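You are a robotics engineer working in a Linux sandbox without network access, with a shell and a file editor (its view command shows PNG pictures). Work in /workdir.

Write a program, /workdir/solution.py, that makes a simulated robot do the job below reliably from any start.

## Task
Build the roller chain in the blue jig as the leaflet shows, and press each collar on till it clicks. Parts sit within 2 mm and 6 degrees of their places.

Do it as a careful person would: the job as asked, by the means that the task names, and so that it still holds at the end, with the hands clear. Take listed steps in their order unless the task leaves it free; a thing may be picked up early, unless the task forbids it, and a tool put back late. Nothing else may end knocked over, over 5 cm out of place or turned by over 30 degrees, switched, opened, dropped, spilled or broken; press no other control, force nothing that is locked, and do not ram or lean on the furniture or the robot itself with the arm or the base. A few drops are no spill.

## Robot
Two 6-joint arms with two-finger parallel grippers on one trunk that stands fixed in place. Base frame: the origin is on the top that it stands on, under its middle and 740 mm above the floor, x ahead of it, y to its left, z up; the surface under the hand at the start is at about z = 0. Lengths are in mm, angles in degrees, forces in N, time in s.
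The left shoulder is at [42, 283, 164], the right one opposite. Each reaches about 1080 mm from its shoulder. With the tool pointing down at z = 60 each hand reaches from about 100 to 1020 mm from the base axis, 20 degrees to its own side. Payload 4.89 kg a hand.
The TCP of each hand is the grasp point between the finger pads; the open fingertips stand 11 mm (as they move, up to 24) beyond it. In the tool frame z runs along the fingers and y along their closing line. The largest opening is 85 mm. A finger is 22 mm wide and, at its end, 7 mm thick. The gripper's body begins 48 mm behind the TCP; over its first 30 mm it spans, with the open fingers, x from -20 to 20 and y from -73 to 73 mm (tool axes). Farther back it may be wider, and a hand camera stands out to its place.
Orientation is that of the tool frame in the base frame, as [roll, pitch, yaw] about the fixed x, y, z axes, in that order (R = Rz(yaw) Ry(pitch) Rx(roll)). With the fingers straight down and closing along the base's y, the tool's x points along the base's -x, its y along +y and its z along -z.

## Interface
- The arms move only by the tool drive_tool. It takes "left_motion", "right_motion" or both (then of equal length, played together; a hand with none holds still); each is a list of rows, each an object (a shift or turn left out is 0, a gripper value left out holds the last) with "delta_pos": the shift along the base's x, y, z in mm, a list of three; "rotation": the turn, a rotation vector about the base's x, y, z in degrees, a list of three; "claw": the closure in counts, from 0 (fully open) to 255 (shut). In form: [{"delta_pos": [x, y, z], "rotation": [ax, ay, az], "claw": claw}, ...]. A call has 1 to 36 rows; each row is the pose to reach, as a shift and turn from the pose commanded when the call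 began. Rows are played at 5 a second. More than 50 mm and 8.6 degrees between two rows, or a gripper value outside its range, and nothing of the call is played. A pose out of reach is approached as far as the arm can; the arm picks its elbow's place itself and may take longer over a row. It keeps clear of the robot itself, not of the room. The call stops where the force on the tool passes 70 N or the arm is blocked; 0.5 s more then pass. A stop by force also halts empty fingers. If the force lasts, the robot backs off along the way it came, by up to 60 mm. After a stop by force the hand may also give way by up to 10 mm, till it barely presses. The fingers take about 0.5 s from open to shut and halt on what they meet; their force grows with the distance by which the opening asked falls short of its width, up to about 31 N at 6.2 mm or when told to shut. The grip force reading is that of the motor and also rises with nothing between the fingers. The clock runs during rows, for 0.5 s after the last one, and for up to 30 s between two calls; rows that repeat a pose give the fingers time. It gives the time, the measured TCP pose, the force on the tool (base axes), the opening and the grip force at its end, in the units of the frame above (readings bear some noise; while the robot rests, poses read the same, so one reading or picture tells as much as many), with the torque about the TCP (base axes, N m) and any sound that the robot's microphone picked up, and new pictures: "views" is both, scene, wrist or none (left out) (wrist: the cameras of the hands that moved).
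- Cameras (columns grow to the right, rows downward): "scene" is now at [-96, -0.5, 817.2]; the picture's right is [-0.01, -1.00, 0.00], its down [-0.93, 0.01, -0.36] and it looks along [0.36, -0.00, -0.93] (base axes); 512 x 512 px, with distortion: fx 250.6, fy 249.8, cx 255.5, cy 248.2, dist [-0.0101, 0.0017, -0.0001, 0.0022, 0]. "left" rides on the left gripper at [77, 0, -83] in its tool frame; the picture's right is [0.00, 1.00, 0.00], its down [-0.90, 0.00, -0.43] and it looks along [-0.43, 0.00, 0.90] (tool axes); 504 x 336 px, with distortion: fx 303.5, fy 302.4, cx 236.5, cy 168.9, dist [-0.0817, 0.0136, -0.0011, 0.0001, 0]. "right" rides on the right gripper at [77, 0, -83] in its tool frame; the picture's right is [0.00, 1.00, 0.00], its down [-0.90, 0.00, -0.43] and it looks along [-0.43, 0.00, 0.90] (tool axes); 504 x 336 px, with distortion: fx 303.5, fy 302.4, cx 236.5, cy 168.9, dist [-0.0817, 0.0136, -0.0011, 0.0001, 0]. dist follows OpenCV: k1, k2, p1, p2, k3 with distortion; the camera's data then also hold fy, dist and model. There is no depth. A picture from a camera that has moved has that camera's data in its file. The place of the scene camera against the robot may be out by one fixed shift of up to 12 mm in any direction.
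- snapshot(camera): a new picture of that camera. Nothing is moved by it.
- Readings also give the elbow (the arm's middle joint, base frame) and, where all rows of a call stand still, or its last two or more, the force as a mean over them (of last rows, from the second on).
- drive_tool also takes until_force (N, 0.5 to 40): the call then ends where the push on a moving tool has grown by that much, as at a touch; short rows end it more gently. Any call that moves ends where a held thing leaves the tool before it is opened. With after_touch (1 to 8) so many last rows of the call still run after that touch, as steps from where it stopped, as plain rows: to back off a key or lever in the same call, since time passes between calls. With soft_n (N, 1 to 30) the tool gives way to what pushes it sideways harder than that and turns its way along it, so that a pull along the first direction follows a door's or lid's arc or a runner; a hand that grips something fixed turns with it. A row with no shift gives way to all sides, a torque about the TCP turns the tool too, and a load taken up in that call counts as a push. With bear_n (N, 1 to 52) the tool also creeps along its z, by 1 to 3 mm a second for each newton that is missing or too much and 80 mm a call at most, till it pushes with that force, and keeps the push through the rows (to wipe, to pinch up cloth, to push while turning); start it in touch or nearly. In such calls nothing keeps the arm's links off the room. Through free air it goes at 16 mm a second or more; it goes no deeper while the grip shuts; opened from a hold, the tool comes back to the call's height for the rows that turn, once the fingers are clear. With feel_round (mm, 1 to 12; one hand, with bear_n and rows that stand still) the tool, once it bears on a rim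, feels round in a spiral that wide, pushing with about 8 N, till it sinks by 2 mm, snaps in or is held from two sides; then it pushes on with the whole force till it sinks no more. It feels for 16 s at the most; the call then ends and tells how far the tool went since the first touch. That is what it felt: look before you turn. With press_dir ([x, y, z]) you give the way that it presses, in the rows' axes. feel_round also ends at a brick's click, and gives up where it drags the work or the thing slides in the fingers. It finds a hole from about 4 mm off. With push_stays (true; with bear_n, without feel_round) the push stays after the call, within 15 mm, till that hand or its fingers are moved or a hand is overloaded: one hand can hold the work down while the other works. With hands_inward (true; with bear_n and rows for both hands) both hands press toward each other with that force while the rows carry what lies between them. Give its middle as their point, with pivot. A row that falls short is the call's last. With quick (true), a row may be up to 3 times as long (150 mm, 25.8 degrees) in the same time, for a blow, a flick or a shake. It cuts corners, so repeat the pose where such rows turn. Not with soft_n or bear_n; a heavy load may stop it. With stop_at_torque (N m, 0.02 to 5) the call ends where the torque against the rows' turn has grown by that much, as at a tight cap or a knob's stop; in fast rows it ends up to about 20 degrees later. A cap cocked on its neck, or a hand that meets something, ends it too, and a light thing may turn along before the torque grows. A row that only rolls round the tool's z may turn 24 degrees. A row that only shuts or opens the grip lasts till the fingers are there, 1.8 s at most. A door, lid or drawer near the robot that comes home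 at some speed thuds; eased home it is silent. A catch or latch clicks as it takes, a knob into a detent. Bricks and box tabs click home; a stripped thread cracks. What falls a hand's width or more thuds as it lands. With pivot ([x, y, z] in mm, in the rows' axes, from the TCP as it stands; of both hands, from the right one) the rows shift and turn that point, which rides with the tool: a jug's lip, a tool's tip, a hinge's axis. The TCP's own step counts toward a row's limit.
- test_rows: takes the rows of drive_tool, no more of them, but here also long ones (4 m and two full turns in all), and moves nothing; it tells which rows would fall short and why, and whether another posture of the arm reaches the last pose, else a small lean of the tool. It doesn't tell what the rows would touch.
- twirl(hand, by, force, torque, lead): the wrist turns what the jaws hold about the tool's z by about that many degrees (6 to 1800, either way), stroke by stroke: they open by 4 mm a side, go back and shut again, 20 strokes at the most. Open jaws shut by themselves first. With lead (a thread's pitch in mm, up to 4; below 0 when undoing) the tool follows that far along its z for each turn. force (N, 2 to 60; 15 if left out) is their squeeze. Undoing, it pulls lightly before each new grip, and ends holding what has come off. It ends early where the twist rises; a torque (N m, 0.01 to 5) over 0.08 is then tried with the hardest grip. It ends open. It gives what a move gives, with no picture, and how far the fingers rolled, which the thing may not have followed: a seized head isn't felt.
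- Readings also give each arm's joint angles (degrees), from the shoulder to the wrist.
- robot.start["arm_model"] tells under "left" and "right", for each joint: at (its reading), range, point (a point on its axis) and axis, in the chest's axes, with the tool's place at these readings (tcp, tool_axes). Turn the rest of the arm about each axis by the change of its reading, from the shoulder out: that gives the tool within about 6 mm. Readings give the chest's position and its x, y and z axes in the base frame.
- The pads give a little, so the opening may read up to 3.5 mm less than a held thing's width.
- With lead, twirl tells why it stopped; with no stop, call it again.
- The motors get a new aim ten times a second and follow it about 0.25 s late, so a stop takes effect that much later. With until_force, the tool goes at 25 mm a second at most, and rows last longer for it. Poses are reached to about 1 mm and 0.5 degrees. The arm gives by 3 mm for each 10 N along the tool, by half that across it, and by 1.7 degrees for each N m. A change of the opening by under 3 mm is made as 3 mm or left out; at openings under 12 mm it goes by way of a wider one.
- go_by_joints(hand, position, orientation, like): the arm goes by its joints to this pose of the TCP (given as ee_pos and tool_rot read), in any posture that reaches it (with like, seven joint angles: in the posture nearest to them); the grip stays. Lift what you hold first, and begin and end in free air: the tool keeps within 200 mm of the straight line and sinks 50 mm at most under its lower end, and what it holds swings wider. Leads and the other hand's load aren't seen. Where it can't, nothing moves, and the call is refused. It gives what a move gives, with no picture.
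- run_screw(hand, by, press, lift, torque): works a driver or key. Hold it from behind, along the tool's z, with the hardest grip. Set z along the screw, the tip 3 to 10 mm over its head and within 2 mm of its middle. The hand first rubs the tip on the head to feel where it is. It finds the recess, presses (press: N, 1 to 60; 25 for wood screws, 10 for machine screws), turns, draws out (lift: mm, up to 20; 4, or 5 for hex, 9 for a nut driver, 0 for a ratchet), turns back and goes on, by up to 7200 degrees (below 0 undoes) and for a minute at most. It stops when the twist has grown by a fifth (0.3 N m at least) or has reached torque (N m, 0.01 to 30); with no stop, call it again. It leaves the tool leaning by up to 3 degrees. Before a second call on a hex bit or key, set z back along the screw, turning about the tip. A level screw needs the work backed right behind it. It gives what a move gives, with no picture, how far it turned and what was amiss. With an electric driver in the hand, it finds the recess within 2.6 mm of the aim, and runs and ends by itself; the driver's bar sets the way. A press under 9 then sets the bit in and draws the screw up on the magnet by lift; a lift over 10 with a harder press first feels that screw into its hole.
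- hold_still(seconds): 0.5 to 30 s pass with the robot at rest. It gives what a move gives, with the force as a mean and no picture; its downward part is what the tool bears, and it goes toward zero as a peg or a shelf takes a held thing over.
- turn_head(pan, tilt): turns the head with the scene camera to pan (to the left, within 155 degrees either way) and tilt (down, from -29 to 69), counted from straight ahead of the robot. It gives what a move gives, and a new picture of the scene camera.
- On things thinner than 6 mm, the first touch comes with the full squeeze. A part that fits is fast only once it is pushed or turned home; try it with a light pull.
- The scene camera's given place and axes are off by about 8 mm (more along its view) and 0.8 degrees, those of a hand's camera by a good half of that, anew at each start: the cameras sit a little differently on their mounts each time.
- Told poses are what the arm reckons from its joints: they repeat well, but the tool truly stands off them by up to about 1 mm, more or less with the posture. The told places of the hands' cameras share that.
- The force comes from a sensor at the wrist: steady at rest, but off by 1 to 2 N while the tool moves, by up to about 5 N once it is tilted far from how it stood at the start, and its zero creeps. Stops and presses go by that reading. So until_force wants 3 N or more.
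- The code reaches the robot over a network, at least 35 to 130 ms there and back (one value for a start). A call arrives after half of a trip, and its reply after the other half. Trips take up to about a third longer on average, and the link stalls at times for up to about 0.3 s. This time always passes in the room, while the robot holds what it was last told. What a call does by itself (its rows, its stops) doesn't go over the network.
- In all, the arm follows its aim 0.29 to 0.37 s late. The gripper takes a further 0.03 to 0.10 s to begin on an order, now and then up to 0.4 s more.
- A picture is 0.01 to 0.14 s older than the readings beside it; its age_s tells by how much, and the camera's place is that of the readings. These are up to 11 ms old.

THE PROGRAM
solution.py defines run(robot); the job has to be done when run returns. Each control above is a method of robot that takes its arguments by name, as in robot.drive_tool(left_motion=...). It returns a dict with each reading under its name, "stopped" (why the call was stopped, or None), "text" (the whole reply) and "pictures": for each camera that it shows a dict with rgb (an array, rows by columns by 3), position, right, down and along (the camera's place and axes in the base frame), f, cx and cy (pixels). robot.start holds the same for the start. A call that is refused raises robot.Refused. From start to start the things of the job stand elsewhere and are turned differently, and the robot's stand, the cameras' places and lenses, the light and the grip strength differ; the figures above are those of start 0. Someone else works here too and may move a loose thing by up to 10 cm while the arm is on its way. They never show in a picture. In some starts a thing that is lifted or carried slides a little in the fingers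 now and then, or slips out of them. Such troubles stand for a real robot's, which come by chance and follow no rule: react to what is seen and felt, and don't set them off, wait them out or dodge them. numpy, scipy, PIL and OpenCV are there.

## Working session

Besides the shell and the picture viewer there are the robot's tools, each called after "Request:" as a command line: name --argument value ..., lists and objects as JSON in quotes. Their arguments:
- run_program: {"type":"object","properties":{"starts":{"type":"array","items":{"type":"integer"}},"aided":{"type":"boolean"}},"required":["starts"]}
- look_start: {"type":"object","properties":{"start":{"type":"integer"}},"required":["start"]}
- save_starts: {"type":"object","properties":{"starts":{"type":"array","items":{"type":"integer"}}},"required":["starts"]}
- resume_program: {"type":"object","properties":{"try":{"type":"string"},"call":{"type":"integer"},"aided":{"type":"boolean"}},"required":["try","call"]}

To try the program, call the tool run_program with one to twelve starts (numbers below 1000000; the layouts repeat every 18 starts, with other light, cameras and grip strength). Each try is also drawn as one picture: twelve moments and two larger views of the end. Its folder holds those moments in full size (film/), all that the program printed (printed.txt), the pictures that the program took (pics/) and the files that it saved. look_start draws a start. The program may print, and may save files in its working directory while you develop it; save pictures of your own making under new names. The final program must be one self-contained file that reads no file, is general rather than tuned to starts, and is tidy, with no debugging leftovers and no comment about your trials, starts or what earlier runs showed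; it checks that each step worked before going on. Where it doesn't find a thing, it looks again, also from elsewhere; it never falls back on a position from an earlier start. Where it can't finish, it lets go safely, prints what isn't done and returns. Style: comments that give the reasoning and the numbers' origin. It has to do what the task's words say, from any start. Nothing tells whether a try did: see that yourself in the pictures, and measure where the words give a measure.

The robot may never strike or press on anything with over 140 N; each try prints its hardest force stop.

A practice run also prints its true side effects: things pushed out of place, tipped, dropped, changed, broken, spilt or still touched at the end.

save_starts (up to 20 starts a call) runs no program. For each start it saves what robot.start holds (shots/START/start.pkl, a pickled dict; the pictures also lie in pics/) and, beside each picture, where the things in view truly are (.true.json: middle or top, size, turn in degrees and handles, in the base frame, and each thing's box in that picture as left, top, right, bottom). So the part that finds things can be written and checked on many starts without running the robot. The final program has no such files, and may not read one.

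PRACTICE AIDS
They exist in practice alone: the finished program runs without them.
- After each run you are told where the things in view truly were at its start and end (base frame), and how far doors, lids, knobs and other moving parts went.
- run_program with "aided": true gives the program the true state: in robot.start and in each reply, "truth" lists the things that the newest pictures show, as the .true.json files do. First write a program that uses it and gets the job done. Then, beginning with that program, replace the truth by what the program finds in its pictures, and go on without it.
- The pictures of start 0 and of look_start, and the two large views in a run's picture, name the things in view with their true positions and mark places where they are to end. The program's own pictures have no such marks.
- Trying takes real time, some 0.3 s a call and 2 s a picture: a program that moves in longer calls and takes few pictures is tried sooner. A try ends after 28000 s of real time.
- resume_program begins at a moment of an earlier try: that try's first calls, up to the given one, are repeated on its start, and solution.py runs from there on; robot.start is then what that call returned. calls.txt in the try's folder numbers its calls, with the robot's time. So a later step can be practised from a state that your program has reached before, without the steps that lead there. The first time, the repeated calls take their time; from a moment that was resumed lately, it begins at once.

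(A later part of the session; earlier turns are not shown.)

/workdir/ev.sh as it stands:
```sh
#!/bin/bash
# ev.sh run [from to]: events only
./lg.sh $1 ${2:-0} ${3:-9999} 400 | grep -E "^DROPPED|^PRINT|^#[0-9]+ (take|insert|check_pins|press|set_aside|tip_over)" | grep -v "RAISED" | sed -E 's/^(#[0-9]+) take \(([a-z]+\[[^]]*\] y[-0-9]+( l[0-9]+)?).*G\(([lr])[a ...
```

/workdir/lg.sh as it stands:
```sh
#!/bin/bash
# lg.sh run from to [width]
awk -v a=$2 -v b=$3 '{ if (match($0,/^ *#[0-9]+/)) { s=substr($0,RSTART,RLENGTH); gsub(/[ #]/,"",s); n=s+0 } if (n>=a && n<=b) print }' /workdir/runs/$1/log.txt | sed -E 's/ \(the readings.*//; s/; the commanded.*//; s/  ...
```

View /workdir/v/a.png

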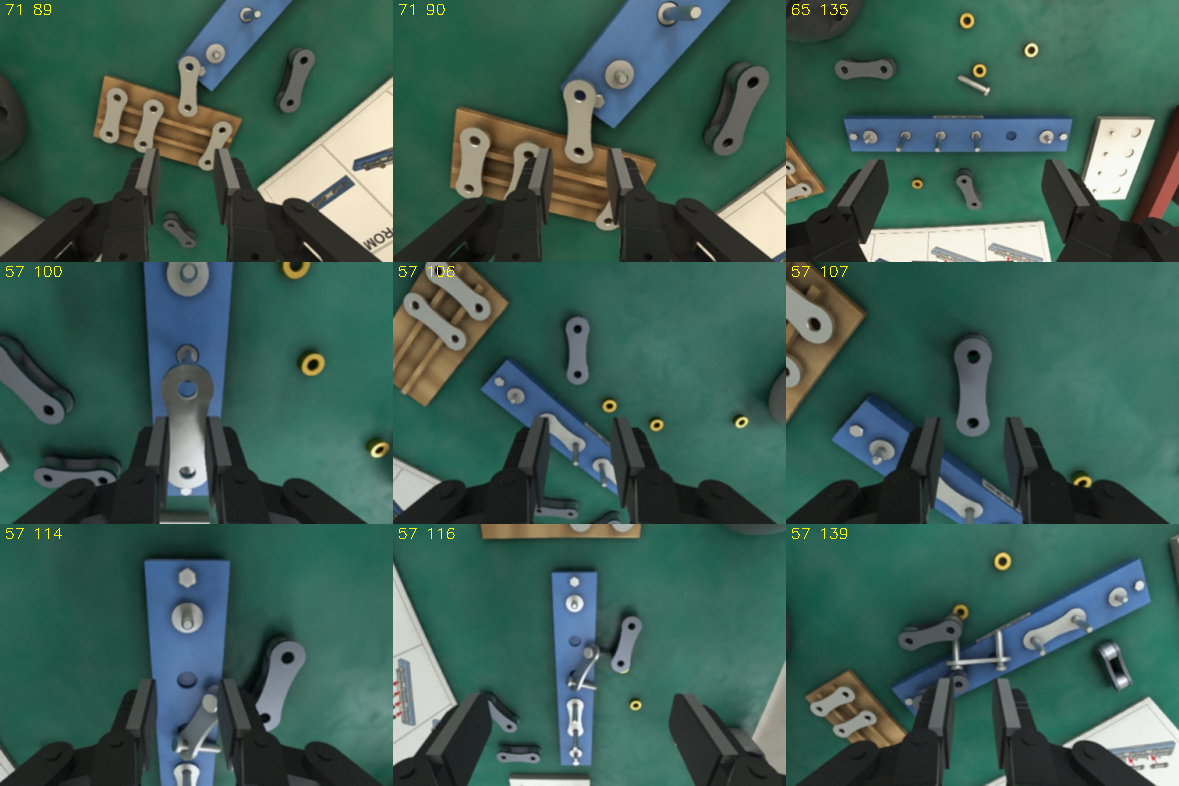

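```bash
cd /workdir; for s in 64 61 58 59 67 55 56 60; do echo "== $s"; ./ev.sh 017_start$s | grep -v " IN \|press\|check_pins\| E$\|slipped out" | sed -E 's/DROPPED ([a-z]+) /D \1 /; s/, /,/g' | cut -c1-120; done
```

```text
== 64
#35 take collar[254.9,-163.3,8.5] y0 r 225,0 o27.0 c0 rough
#39 set_aside
  ! the collar isn't where it was.
#46 take collar[256.4,-243,8.5] y0 r 285,0 o27.0 c2 rough
#50 set_aside
D pin [([265,-215,32],-158,0)]
  ! the pin isn't on its seat.
D pin []
D plate [([342,-368,15],-76,17)]
D plate []
  ! the plate isn't on its seat.
  ! the plate isn't where it was.
#161 take plate[271.6,-314.8,14.1] y-82 l19 l 277.9,17.5 o31 c0 rough
#165 set_aside
  ! the collar isn't where it was.
#187 take plate[310.7,-404.3,18.2] y-75 l 375.2,-0 o85 c103 rough
#191 set_aside
  ! the collar isn't where it was.
D link [([127,-76,10],-129,0)]
  ! the link isn't where it was.
  ! the plate isn't where it was.
  ! the plate isn't where it was.
      2   ! the collar isn't where it was.
  ! the plate isn't where it was.
  ! the pin isn't where it was.
  ! the collar isn't where it was.
  ! the plate isn't where it was.
      2   ! the collar isn't where it was.
  ! the plate isn't where it was.
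      2   ! the collar isn't where it was.
  ! the plate isn't where it was.
  ! the collar isn't where it was.
  ! the plate isn't where it was.
      2   ! the collar isn't where it was.
  ! the plate isn't where it was.
      3   ! the collar isn't where it was.
#368 take plate[338.3,-364.2,21.6] y-74 l12 l 284.1,-16.9 o31 c87 rough
D plate [([378,-282,2],-74,0)]
#377 take plate[377.7,-281.6,2.2] y106 l 16.4,0 o85 c103 rough
#381 set_aside
  ! the plate isn't where it was.
     10   ! the collar isn't where it was.
PRINT 15 of 15 parts are in,and 4 of 4 collars clicked.
== 61
D pin [([265,-115,32],-96,0),([351,-80,22],173,0)]
  ! the pin isn't on its seat.
D pin [([265,-115,32],-96,0),([243,-60,18],75,90)]
  ! the pin isn't on its seat.
  ! the pin isn't where it was.
#68 take pin[245,-67.9,5.5] y-104 l95 r 345.2,-35 o19.0 c5 rough
#73 set_aside
D pin []
D pin [([324,131,6],-65,95)]
#127 take pin[324,130.5,5.5] y-3 l95 l 88.5,-35 o19.0 c85 rough
#132 set_aside
D link [([157,53,10],-35,0)]
D plate [([265,-90,16],-90,0),([265,10,16],-90,0),([265,-90,40],-90,0)]
D plate [([265,10,16],-90,0),([307,-16,12],-90,90)]
  ! the plate isn't on its seat.
     13   ! the pin isn't where it was.
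  ! the link isn't where it was.
      5   ! the pin isn't where it was.
      2   ! the pin isn't where it was.
PRINT Not done: no plate was found.
PRINT 10 of 15 parts are in,and 0 of 4 collars clicked.
== 58
  ! the pin isn't where it was.
D pin [([265,-65,32],77,0),([353,78,22],-17,0)]
D plate [([335,-141,2],-90,0)]
  ! the plate isn't on its seat.
D link [([265,-40,28],91,0)]
D plate [([158,-288,18],-91,0)]
  ! the fingers closed to 0 mm,not 17.
  ! the collar isn't where it was.
D collar [([266,-116,47],-45,1),([216,56,5],-11,0)]
D collar [([265,-115,47],-45,0),([265,-65,47],-13,0)]
  ! the collar isn't on its seat.
#252 take collar[213.9,76,8.5] y0 l 239.7,50 o24.0 c104 rough
D collar [([212,76,9],-31,90),([130,-11,5],152,0)]
#262 take collar[212.3,76.3,8.5] y0 l 57.1,-35 o24.0 c110 rough
#267 set_aside
D collar [([265,-115,47],-45,0),([265,-65,47],-13,0)]
  ! the collar isn't on its seat.
D collar [([216,1,5],-49,0),([265,-65,47],-13,0)]
  ! the collar isn't on its seat.
D collar [([212,-2,5],-47,0),([265,-115,47],-45,1),([265,-65,47],-13,0)]
  ! the collar isn't on its seat.
D collar [([265,-15,47],-46,0)]
  ! the collar isn't on its seat.
PRINT 15 of 15 parts are in,and 4 of 4 collars clicked.
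== 59
#26 take collar[270.7,-136.8,8.5] y0 r 270,0 o27.0 c0 rough
#30 set_aside
#35 take collar[262.1,-225.7,8.5] y0 r 270,0 o27.0 c0 rough
#39 set_aside
D link [([323,-188,18],-44,13)]
#129 take link[320.3,-188.1,22.2] y-44 l10 r -44.3,-11.8 o31 c24 rough
D link []
#141 take link[312.8,-205.5,16.4] y-47 l15 r -45.6,12.5 o31 c0 rough
#145 set_aside
D link [([69,-82,10],-129,0)]
D link [([80,-80,10],-136,0)]
#192 take link[79.4,-81.1,10.2] y44 r 134.2,-15 o85 c116 rough
#196 set_aside
D link [([265,-140,28],90,0)]
D plate [([239,-324,13],-94,6),([265,-190,40],-90,0),([265,-190,16],-91,0)]
#245 take plate[239,-324.1,18.1] y-94 l 85.4,-5.6 o31 c0 rough
#249 set_aside
D collar [([317,-179,5],30,180),([334,-196,5],-135,0)]
  ! the collar isn't on its seat.
D collar [([317,-179,5],30,180),([301,-228,9],-90,90),([334,-196,5],-135,0)]
  ! the collar isn't on its seat.
#288 take collar[301.3,-228.4,8.5] y0 l 180.7,-35 o28.0 c30 rough
#293 set_aside
  ! the fingers closed to 0 mm,not 17.
  ! the collar isn't where it was.
#335 take collar[344.7,171,8.5] y0 l 90,-8 o25.0 c118 rough
#339 set_aside
  ! the collar isn't on its seat.
#368 take collar[292.4,-79.2,8.5] y0 l 0,0 o27.0 c12 rough
#372 set_aside
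PRINT 15 of 15 parts are in,and 4 of 4 collars clicked.
== 67
      8   ! there is no free way.
#46 take collar[250,127.6,8.5] y0 l 71.1,-25 o28.0 c52 rough
#50 set_aside
D pin []
D plate [([303,-183,2],-86,0)]
D plate [([303,-183,2],-86,0)]
#219 take collar[287.4,77.5,8.5] y0 l -5.7,-35 o28.0 c83 rough
#224 set_aside
D collar [([132,142,5],13,180)]
D collar [([261,-9,5],-32,0),([215,-65,47],-17,0)]
  ! the collar isn't on its seat.
D collar [([257,-9,5],-33,0),([215,-65,47],-17,0)]
  ! the collar isn't on its seat.
#293 set_aside
D collar [([307,28,5],-37,0),([215,-65,47],-17,0)]
#321 take collar[332.1,223.9,8.5] y0 l 210,0 o27.0 c80 rough
#325 set_aside
D collar [([404,218,5],10,0)]
PRINT 15 of 15 parts are in,and 4 of 4 collars clicked.
== 55
  ! the collar isn't where it was.
#32 take collar[263,-57.8,8.5] y0 r 270,0 o27.0 c0 rough
D collar [([361,-17,5],-52,0),([356,-84,5],70,0)]
D pin []
D pin [([178,91,22],34,1),([152,23,22],-42,0)]
  ! injected.
#57 set_aside
  ! the pin isn't where it was.
D link [([387,90,10],122,0)]
D link [([387,90,10],122,0)]
#258 take collar[313.2,-177.5,8.5] y0 l 188.2,-35 o28.0 c86 rough
#263 set_aside
D collar [([352,-102,5],128,0),([265,-15,47],-148,0),([265,-115,47],-51,0),([265,-65,47],71,0)]
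D collar [([349,-99,5],117,0),([265,-15,47],-148,0),([265,-65,47],71,0)]
PRINT 15 of 15 parts are in,and 4 of 4 collars clicked.
== 56
#31 set_aside
D pin [([265,-65,32],27,0),([140,46,22],-153,0)]
D plate [([252,-307,18],-100,0)]
D link [([147,-27,10],20,0)]
  ! the fingers closed to 0 mm,not 18.
  ! the link isn't where it was.
D collar [([247,-92,19],125,0)]
  ! the collar isn't on its seat.
#215 take collar[246.6,-94.3,8.5] y0 l 180,8 o25.0 c56 rough
#219 set_aside
PRINT 15 of 15 parts are in,and 4 of 4 collars clicked.
== 60
#26 take collar[268.8,-37.3,8.5] y0 r 270,0 o27.0 c0 rough
#30 set_aside
D link [([309,-115,10],-87,0),([316,-241,10],-107,0)]
  ! the link isn't on its seat.
#115 take link[309.2,-114.2,10.2] y-87 l 362.6,-0 o85 c30 rough
#119 set_aside
D link [([316,-241,10],-107,0)]
  ! the link isn't on its seat.
D link [([265,-190,28],-90,0)]
  ! the link isn't on its seat.
#159 take link[316.8,-241.1,10.2] y73 l 253.4,0.2 o31 c117 rough
#163 set_aside
D link [([265,-190,28],-90,0),([355,-177,12],111,90)]
#188 take link[355.9,-178.1,11.9] y112 l90 l 21.5,-35 o85 c80 rough
#193 set_aside
D link [([377,-19,10],169,0),([265,-90,28],-90,180)]
#229 take plate[185.9,-346.6,18.2] y-94 l -94.1,-15 o33.0 c125 rough
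#233 set_aside
PRINT 15 of 15 parts are in,and 4 of 4 collars clicked.
```

```bash
cd /workdir; ./lg.sh 017_start64 0 999 260 | grep "take.*isn't where" | sed -E 's/ take \(([a-z]+\[[^]]*\] y[-0-9]+( l[0-9]+)? s[0-9.]+), (None|[a-z]+).*/ \1 \3/' | tr '\n' ';'; echo; ./lg.sh 017_start61 0 2000 260 | grep "take.*isn't where" | sed -E 's/ take \(([a-z]+\[[^]]*\] y[-0-9]+( l[0-9]+)? s[0-9.]+), (None|[a-z]+).*/ \1 \3/' | tr '\n' ';'; echo;  ./lg.sh 017_start67 20 40 220 | head -30; ./lg.sh 017_start64 258 275 220 | head -40
```

```text
#40 collar[265.6, -13.3, 8.5] y0 s1.00 None;#148 plate[272.8, -314.9, 10.2] y98 l17 s0.96 None;#166 collar[264.8, -261.3, 8.5] y0 s0.77 None;#225 collar[263.4, -87.8, 8.5] y0 s1.00 None;#235 link[271.9, 223.3, 11.9] y0 l90 s0.82 link;#249 plate[342, -367.3, 14.6] y-75 l16 s0.97 plate;#284 plate[342.3, -367.3, 14.7] y104 l17 s0.91 plate;#298 collar[243.1, -169.8, 8.5] y0 s1.00 None;#300 collar[264.1, -91.2, 8.5] y0 s1.00 None;#303 plate[343.3, -366.3, 16.5] y-77 l15 s1.00 plate;#306 pin[263.1, -191.5, 5.5] y-5 l95 s0.77 None;#308 collar[265.9, -96.4, 8.5] y0 s1.00 None;#310 plate[337.8, -364.3, 22.4] y-73 l11 s0.98 plate;#313 collar[252.6, -191.7, 8.5] y0 s1.00 None;#315 collar[263.1, -87.9, 8.5] y0 s1.00 None;#317 plate[343.2, -363.9, 20.6] y-77 l12 s0.98 plate;#321 collar[249.6, -172.1, 8.5] y0 s0.92 None;#323 collar[263.6, -84.8, 8.5] y0 s1.00 None;#325 plate[342.7, -366.6, 15.8] y103 l14 s1.00 plate;#328 collar[274.5, -187, 8.5] y0 s1.00 None;#330 plate[341.8, -367.1, 15.4] y105 l16 s0.98 plate;#340 collar[250.1, -185.4, 8.5] y0 s1.00 None;#342 collar[260.4, -91.6, 8.5] y0 s0.78 None;#344 plate[336.4, -364.6, 22.8] y-72 l11 s0.98 plate;#358 collar[258.9, -201.1, 8.5] y0 s1.00 None;#360 collar[258.7, -164.2, 8.5] y0 s1.00 None;#362 collar[264.4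, -91.2, 8.5] y0 s1.00 None;#382 plate[419.8, -180.3, 2.2] y-73 s1.00 plate;#445 collar[281.9, 536.3, 8.5] y0 s1.00 collar;#447 collar[285.1, 445.9, 8.5] y0 s1.00 collar;#450 collar[256.2, 504.9, 8.5] y0 s1.00 collar;#457 collar[260.2, 412.3, 8.5] y0 s1.00 collar;#459 collar[288.1, 291.6, 8.5] y0 s1.00 collar;#461 collar[272.4, 247.5, 8.5] y0 s1.00 collar;#463 collar[244.1, 245.6, 8.5] y0 s1.00 collar;#465 collar[250.1, 136.8, 8.5] y0 s1.00 collar;#467 collar[249.3, 73.1, 8.5] y0 s1.00 collar;#469 collar[277.8, 76.6, 8.5] y0 s1.00 collar;
#61 pin[242.5, -69.1, 5.5] y-103 l95 s0.96 None;#288 pin[274.5, -28.2, 5.5] y178 l95 s0.89 None;#343 pin[257.2, 69.4, 5.5] y-1 l95 s0.75 None;#402 pin[274.8, 60.6, 5.5] y178 l95 s0.78 None;#456 pin[275, -37.8, 5.5] y178 l95 s0.86 None;#516 pin[274.6, -140.3, 5.5] y178 l95 s0.82 None;#571 pin[253.4, 70.3, 5.5] y-1 l95 s0.79 None;#631 pin[298.6, 13.1, 5.5] y-173 l95 s0.82 None;#695 pin[294.6, 13.6, 5.5] y-172 l95 s0.81 None;#746 pin[274.4, -29.7, 5.5] y178 l95 s0.87 None;#801 pin[257.5, -120.4, 5.5] y-1 l95 s0.82 None;#856 pin[252.9, -24.6, 5.5] y-176 l95 s0.78 None;#910 pin[253.8, 63.8, 5.5] y-0 l95 s0.76 None;#969 pin[254.1, -131.3, 5.5] y-4 l95 s0.75 None;#1011 link[304.2, -14.7, 11.9] y90 l90 s0.76 None;#1063 pin[274.6, -139.8, 5.5] y178 l95 s0.81 None;#1110 pin[294.8, 7.4, 5.5] y-172 l95 s0.78 None;#1160 pin[255.8, 42.2, 5.5] y-176 l95 s0.78 None;#1193 pin[275.1, -143.7, 5.5] y178 l95 s0.77 None;#1236 pin[294.7, 3.5, 5.5] y-171 l95 s0.75 None;#1294 pin[294.9, -5.9, 5.5] y-10 l95 s0.82 None;#1329 pin[252.7, 71.1, 5.5] y-1 l95 s0.78 None;
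   #20 t84 r n17 [259.9, -340, 219.8] y-90 w85.2   PIC
PRINT Trying again, as there is no free way.
   #21 t91 r n3 [260, -340, 219.9] y-90 w85.2
PRINT Trying again, as there is no free way.
   #22 t97 r n3 [260, -340, 219.9] y-90 w85.2
PRINT Trying again, as there is no free way.
   #23 t103 r n3 [260, -340, 219.9] y-90 w85.2
PRINT Trying again, as there is no free way.
   #24 t109 r n3 [260, -340, 219.9] y-90 w85.2
   #25 t119 r n20 [399, 299.9, 219.3] y-90 w85.2
   #26 t120 r n1 [399.3, 299.6, 219.5] y-90 w85.2   PIC
   #27 t125 r n9 [120.1, 299.6, 220.1] y-45 w85.2   PIC
PRINT Trying again, as there is no free way.
   #28 t133 r n3 [120.1, 299.6, 220.2] y-45 w85.2
PRINT Trying again, as there is no free way.
   #29 t140 r n3 [120.1, 299.6, 220.2] y-45 w85.2
PRINT Trying again, as there is no free way.
   #30 t145 r n3 [120.1, 299.6, 220.2] y-45 w85.2
PRINT Trying again, as there is no free way.
   #31 t152 r n3 [120.1, 299.6, 220.2] y-45 w85.2
   #32 t158 r n20 [439.9, -286.2, 639.8] y0 w85.2
   #33 t159 r n2 [439.7, -286.2, 639.8] y0 w85.2
   #34 t162 l n14 [440.1, 286.2, 640.4] y0 w85.2
   #35 t166 r n14 [98.8, -19.4, 639.8] y65 w85.2
   #36 t171 l n20 [252.7, -152.1, 290.4] y-150 w85.2
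   #37 t174 l n10 [119.7, -275.6, 220.5] y-180 w85.2   PIC
   #38 t178 l n10 [460.2, -339.3, 220] y-135 w85.2   PIC
   #39 t184 l n14 [460.1, 172.3, 220.1] y-135 w85.2   PIC
   #40 t188 l n8 [260.5, 299.6, 219.7] y-135 w85.2   PIC
#40 handiest ((collar[250, 127.6, 8.5] y0 s1.00), None) -> collar[250, 127.6, 8.5] y0 s1.00
   #258 t751 l n4 [190.5, -387.4, 220.6] y135 w85.2   PIC
   #259 t757 l n17 [460.4, 188, 219.7] y-180 w85.2   PIC
   #260 t763 l n10 [400.2, -132.1, 219.7] y-180 w85.2   PIC
   #261 t769 l n14 [260.6, 252, 219.7] y-90 w85.2   PIC
   #262 t776 l n17 [190.1, -387.2, 219] y-90 w85.2   PIC
   #263 t780 l n9 [460.8, -324.5, 221] y-135 w85.2   PIC
   #264 t787 l n14 [119.3, 60.1, 220] y-45 w85.2   PIC
   #265 t793 l n15 [439.5, 286.1, 639.2] y-0 w85.2
   #266 t796 r n14 [439.6, -286.6, 640.1] y-0 w85.2
   #267 t800 l n14 [98.2, 19.1, 639.7] y-65 w85.2
   #268 t803 r n13 [399.6, -515.9, 220] y44 w85.2   PIC
#268 handiest ((plate[225.6, -426.8, 18.2] y105 s1.00), plate[-50, 0, 40.4] y0 s1.00) -> plate[225.6, -426.8, 18.2] y105 s1.00
   #269 t810 r n13 [439.7, -286, 640] y-0 w85.2
   #270 t813 l n14 [440.4, 285.9, 640.5] y-0 w85.2
   #271 t817 r n14 [98.9, -19.7, 640.2] y65 w85.2
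   #272 t822 l n20 [225.5, -426.4, 190.5] y-74 w31.3
   #273 t823 l n2 [225.8, -426.4, 190.4] y-74 w31.3   PIC
#273 look_at (plate[225.6, -426.8, 18.2] y105 s1.00, G(left [225.6, -426.8, 39.8, 285.4, 0] o31 c114 E), 190) -> (pic, plate[225.7, -427.3, 18.2] y105 s0.94)
   #274 t827 l n5 [246.2, -447.5, 89.9] y-75 w31.3   PIC
#274 look_at (plate[225.7, -427.3, 18.2] y105 s0.94, G(left [225.7, -427.3, 39.8, 285.2, -0] o31 c88 E), 90.00) -> (pic, plate[226, -427.4, 18.1] y105 s0.90)
#274 measure  -> plate[225.9, -427.4, 18.1] y105 s0.91
   #275 t831 l n5 [226.2, -427.9, 59.2] y-75 w31.3
```

```bash
cd /workdir; ls; wc -l src/*.py; cat mk.sh; cat src/a_head.py src/b_shapes.py
```

```text
__pycache__
cal1.py
cal_left.npy
cal_right.npy
cands.pkl
collect2.py
data.py
ed.py
ev.sh
exp1.py
exp2.py
exp3.py
lg.sh
lib0.py
lib1.py
meas.py
mech.py
mk.sh
mont.py
o1.txt
o2.txt
off.py
pics
pv.py
runs
shots
solution.py
src
src_bak1
src_bak2
src_bak3
start0
stats.pkl
survey.pkl
t.py
t10.py
t11.py
t12.py
t13.py
t14.py
t15.py
t16.py
t17.py
t18.py
t19.py
t2.py
t20.py
t21.py
t22.py
t23.py
t24.py
t25.py
t3.py
t4.py
t5.py
t6.py
t7.py
t8.py
t9.py
v
   68 src/a_head.py
  130 src/b_shapes.py
  222 src/c_picture.py
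   68 src/collect.py
  246 src/d_find.py
  118 src/e_arm.py
  192 src/f_bench.py
  179 src/g_motion.py
  128 src/h_grasp.py
  437 src/i_job.py
   82 src/z_dev.py
 1870 total
#!/bin/bash
# mk.sh [final | drop probability]
cd /workdir
if [ "$1" = final ]; then cat $(ls src/[a-y]_*.py) > solution.py; else cat src/[a-z]_*.py > solution.py; echo "DROP = ${1:-0.0}" >> solution.py; fi
python3 -m py_compile solution.py && wc -l solution.py
"""Builds the roller chain of the leaflet in the blue jig.

The leaflet's steps: four pins head down into the pockets, two outer plates over pins 1-2 and 3-4,
three roller links (post to pin 1, pins 2-3, pin 4 to post), two more outer plates, four collars.

The holes forgive about 2 mm, while a hand camera's told place is 5 mm out. So each hand first
calibrates its camera on the jig. Parts are then found by their flat top faces (their sides only
mirror the mat), measured again close up, measured in the fingers, set down by feel and checked.
Lengths are in mm, angles in degrees, forces in N.
"""
import math
from collections import Counter
from contextlib import suppress
from copy import copy
from dataclasses import dataclass, replace
from functools import cache, cached_property
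from itertools import combinations, pairwise, product

import cv2
import numpy as np
from scipy import ndimage
from scipy.linalg import null_space
from scipy.sparse.csgraph import dijkstra
from scipy.spatial.transform import Rotation

# Sizes, measured with the calibrated hand cameras; the pitch is on the jig's label.
PITCH = 50.0
JIG_HALF = (160.2, 26.0)
JIG_TOP = 14.0
POCKET_RADIUS, POCKET_FLOOR = 7.55, 10.2
POST_X, WASHER_RADIUS, POST_TOP = 125.0, 10.0, 32.4
HEAD_RADIUS, HEAD_TOP, SHANK_RADIUS, TIP_RADIUS = 7.0, 3.6, 4.0, 2.6
EYE_RADIUS, HOLE_RADIUS, WAIST = 12.0, 4.55, 8.65
LENGTH = PITCH + 2 * EYE_RADIUS
COLLAR_RADIUS, BORE_RADIUS = 8.5, 4.4
HEIGHT = {"pin": 44.3, "plate": 4.3, "link": 20.3, "collar": 9.0}
ROUND = ("pin", "collar")
REST_TOP, BOARD_TOP, FENCE_TOP = 16.0, 12.0, 42.0
POCKETS = (-75.0, -25.0, 25.0, 75.0)

UP = np.array([0.0, 0.0, 1.0])


def turn(axis, degrees):
    return Rotation.from_rotvec(np.radians(degrees) * np.asarray(axis, float)).as_matrix()


def heading(degrees):
    return np.array([math.cos(math.radians(degrees)), math.sin(math.radians(degrees)), 0.0])


def bearing(vector):
    return math.degrees(math.atan2(vector[1], vector[0]))


def wrap(angle, period=360.0):
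    return (angle + period / 2) % period - period / 2


def ramp(values, zero, one):
    return np.clip((values - zero) / (one - zero), 0.0, 1.0)


def gap(a, b):
    """Distance between two places, seen from above."""
    return math.hypot(a[0] - b[0], a[1] - b[1])


# ---------------------------------------------------------------------------------------------
# Shapes. An outline is an array of edge points, each with its tangent: shape (n, 2, 3).
# ---------------------------------------------------------------------------------------------

def arc(x, z, radius, count, start=0.0, span=360.0):
    angles = np.radians(start + span * (np.arange(count) + 0.5) / count)
    cos, sin, flat = np.cos(angles), np.sin(angles), np.zeros(count)
    return np.stack([np.c_[x + radius * cos, radius * sin, flat + z], np.c_[-sin, cos, flat]], axis=1)


def segment(a, b, count):
    a, b = np.array(a, float), np.array(b, float)
    points = a + (b - a) * (np.arange(count)[:, None] + 0.5) / count
    return np.stack([points, np.tile((b - a) / np.linalg.norm(b - a), (count, 1))], axis=1)


def placed(outline, origin, axes):
    result = outline @ axes.T
    result[:, 0] += origin
    return result


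def plate_contour():
    """Round an outer plate or a roller link, anticlockwise: two eyes, and a waist that bows in by 1.8 mm."""
    x = np.linspace(18, -18, 11)
    bow = 1.8 / 18 ** 2
    waist = np.stack([np.c_[x, WAIST + bow * x * x, 0 * x], np.c_[0 * x - 1, -2 * bow * x, 0 * x]], axis=1)
    half = np.concatenate([arc(PITCH / 2, 0, EYE_RADIUS, 20, -100, 200), waist])
    return np.concatenate([half, half * (-1, -1, 1)])


def raised(outline, z):
    return placed(outline, z * UP, np.eye(3))


def jig_rim():
    length, width = JIG_HALF
    corners = [(-length, -width), (length, -width), (length, width), (-length, width)]
    return np.concatenate([segment((*corners[k - 1], JIG_TOP), (*corners[k], JIG_TOP), 60 if k % 2 else 14)
                           for k in range(4)])


# A part's frame has its origin in the middle of its underside, z up and x along its length.
CONTOUR = {"plate": plate_contour(), "link": plate_contour(), "collar": arc(0, 0, COLLAR_RADIUS, 32)}
HOLES = {kind: [arc(x, 0, HOLE_RADIUS, 12) for x in (-PITCH / 2, PITCH / 2)] for kind in ("plate", "link")}
HOLES["collar"] = [arc(0, 0, BORE_RADIUS, 12)]
OUTLINE = {kind: raised(np.concatenate([CONTOUR[kind], *HOLES[kind]]), HEIGHT[kind]) for kind in CONTOUR}
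OUTLINE["pin"] = np.concatenate([arc(0, HEAD_TOP, HEAD_RADIUS, 28), arc(0, HEIGHT["pin"], TIP_RADIUS, 16)])
# Rims, as x, z and radius, whose hulls make up the whole part.
PIECES = {kind: [np.concatenate([arc(*rim, 24)[:, 0] for rim in piece]) for piece in pieces] for kind, pieces in {
    "pin": [[(0, 0, HEAD_RADIUS), (0, HEAD_TOP, HEAD_RADIUS)],
            [(0, HEAD_TOP, SHANK_RADIUS), (0, 41, SHANK_RADIUS), (0, HEIGHT["pin"], TIP_RADIUS)]],
    "plate": [product((-PITCH / 2, PITCH / 2), (0, HEIGHT["plate"]), [EYE_RADIUS])],
    "link": [product((-PITCH / 2, PITCH / 2), (0, HEIGHT["link"]), [EYE_RADIUS])],
    "collar": [[(0, 0, COLLAR_RADIUS), (0, HEIGHT["collar"], COLLAR_RADIUS)]]}.items()}
JIG_RIM = jig_rim()
JIG_MARKS = np.concatenate([arc(x, JIG_TOP, POCKET_RADIUS, 20) for x in POCKETS]
                           + [arc(x, JIG_TOP + HEIGHT["plate"], WASHER_RADIUS, 24) for x in (-POST_X, POST_X)])
# The bar, then its washers, posts and bolts.
JIG_SOLIDS = [JIG_RIM] + [arc(side * x, z, radius, 12) for side in (1, -1) for x, z, radius in (
    (POST_X, JIG_TOP + HEIGHT["plate"], WASHER_RADIUS), (POST_X, POST_TOP, SHANK_RADIUS), (150, 18.0, 6.5))]


@dataclass(eq=False)
class Part:
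    kind: str
    origin: np.ndarray
    axes: np.ndarray
    score: float = 1.0

    @property
    def middle(self):
        return self.origin + self.axes[:, 2] * HEIGHT[self.kind] / 2

    @property
    def lean(self):
        return math.degrees(math.atan2(gap(self.axes[:, 2], UP), self.axes[2, 2]))

    @property
    def lying(self):
        return self.lean > 50

    @property
    def top(self):
        return self.origin + self.axes[:, 2] * HEIGHT[self.kind]

    @property
    def body(self):
        """Points whose hull is the part."""
        return self.origin + np.concatenate(PIECES[self.kind]) @ self.axes.T

    @property
    def floor(self):
        return float(self.body[:, 2].min())

    def moved(self, shift, rotation=(0, 0, 0)):
        """The part shifted, and turned about its middle by a rotation vector."""
        axes = turn(rotation, 1.0) @ self.axes
        return replace(self, origin=self.middle + shift - axes[:, 2] * HEIGHT[self.kind] / 2, axes=axes)

    def out_of(self, origin, axes):
        """The part, given in a frame, in that frame's parent."""
        return replace(self, origin=origin + axes @ self.origin, axes=axes @ self.axes)

    def into(self, origin, axes):
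        return replace(self, origin=(self.origin - origin) @ axes, axes=axes.T @ self.axes)


def resting(kind, place, yaw=0.0, lying=False):
    """A part at rest with its middle over a place on its floor. A lying pin slopes from head to tip."""
    slope = math.degrees(math.atan((HEAD_RADIUS - SHANK_RADIUS) / (41 - HEAD_TOP))) if kind == "pin" else 0
    part = Part(kind, np.zeros(3), turn(UP, yaw) @ turn((1, 0, 0), 90 + slope if lying else 0))
    return part.moved(place - np.r_[part.middle[:2], part.floor])


def tip_reach(opening):
    """How far the fingertips stand beyond the TCP; found by touching the bench at these openings."""
    return float(np.interp(opening, (18, 32, 52, 68, 85), (24.3, 23.3, 20.5, 16.6, 10.8)))


def finger_boxes(opening):
    """Boxes round one finger in the tool frame, as (half width in x, y from, y to, z from, z to).

    They are the pad, its carrier and the linkage, which reaches the told 73 mm when open.
    """
    tip, inner = tip_reach(opening), opening / 2
    return [(11, inner, inner + 7.5, tip - 38, tip), (11, inner + 5, inner + 15, tip - 38, tip - 6),
            (16, inner + 3, inner + 33, tip - 60, tip - 37), (20, inner + 3, 73, -80, tip - 56)]
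```

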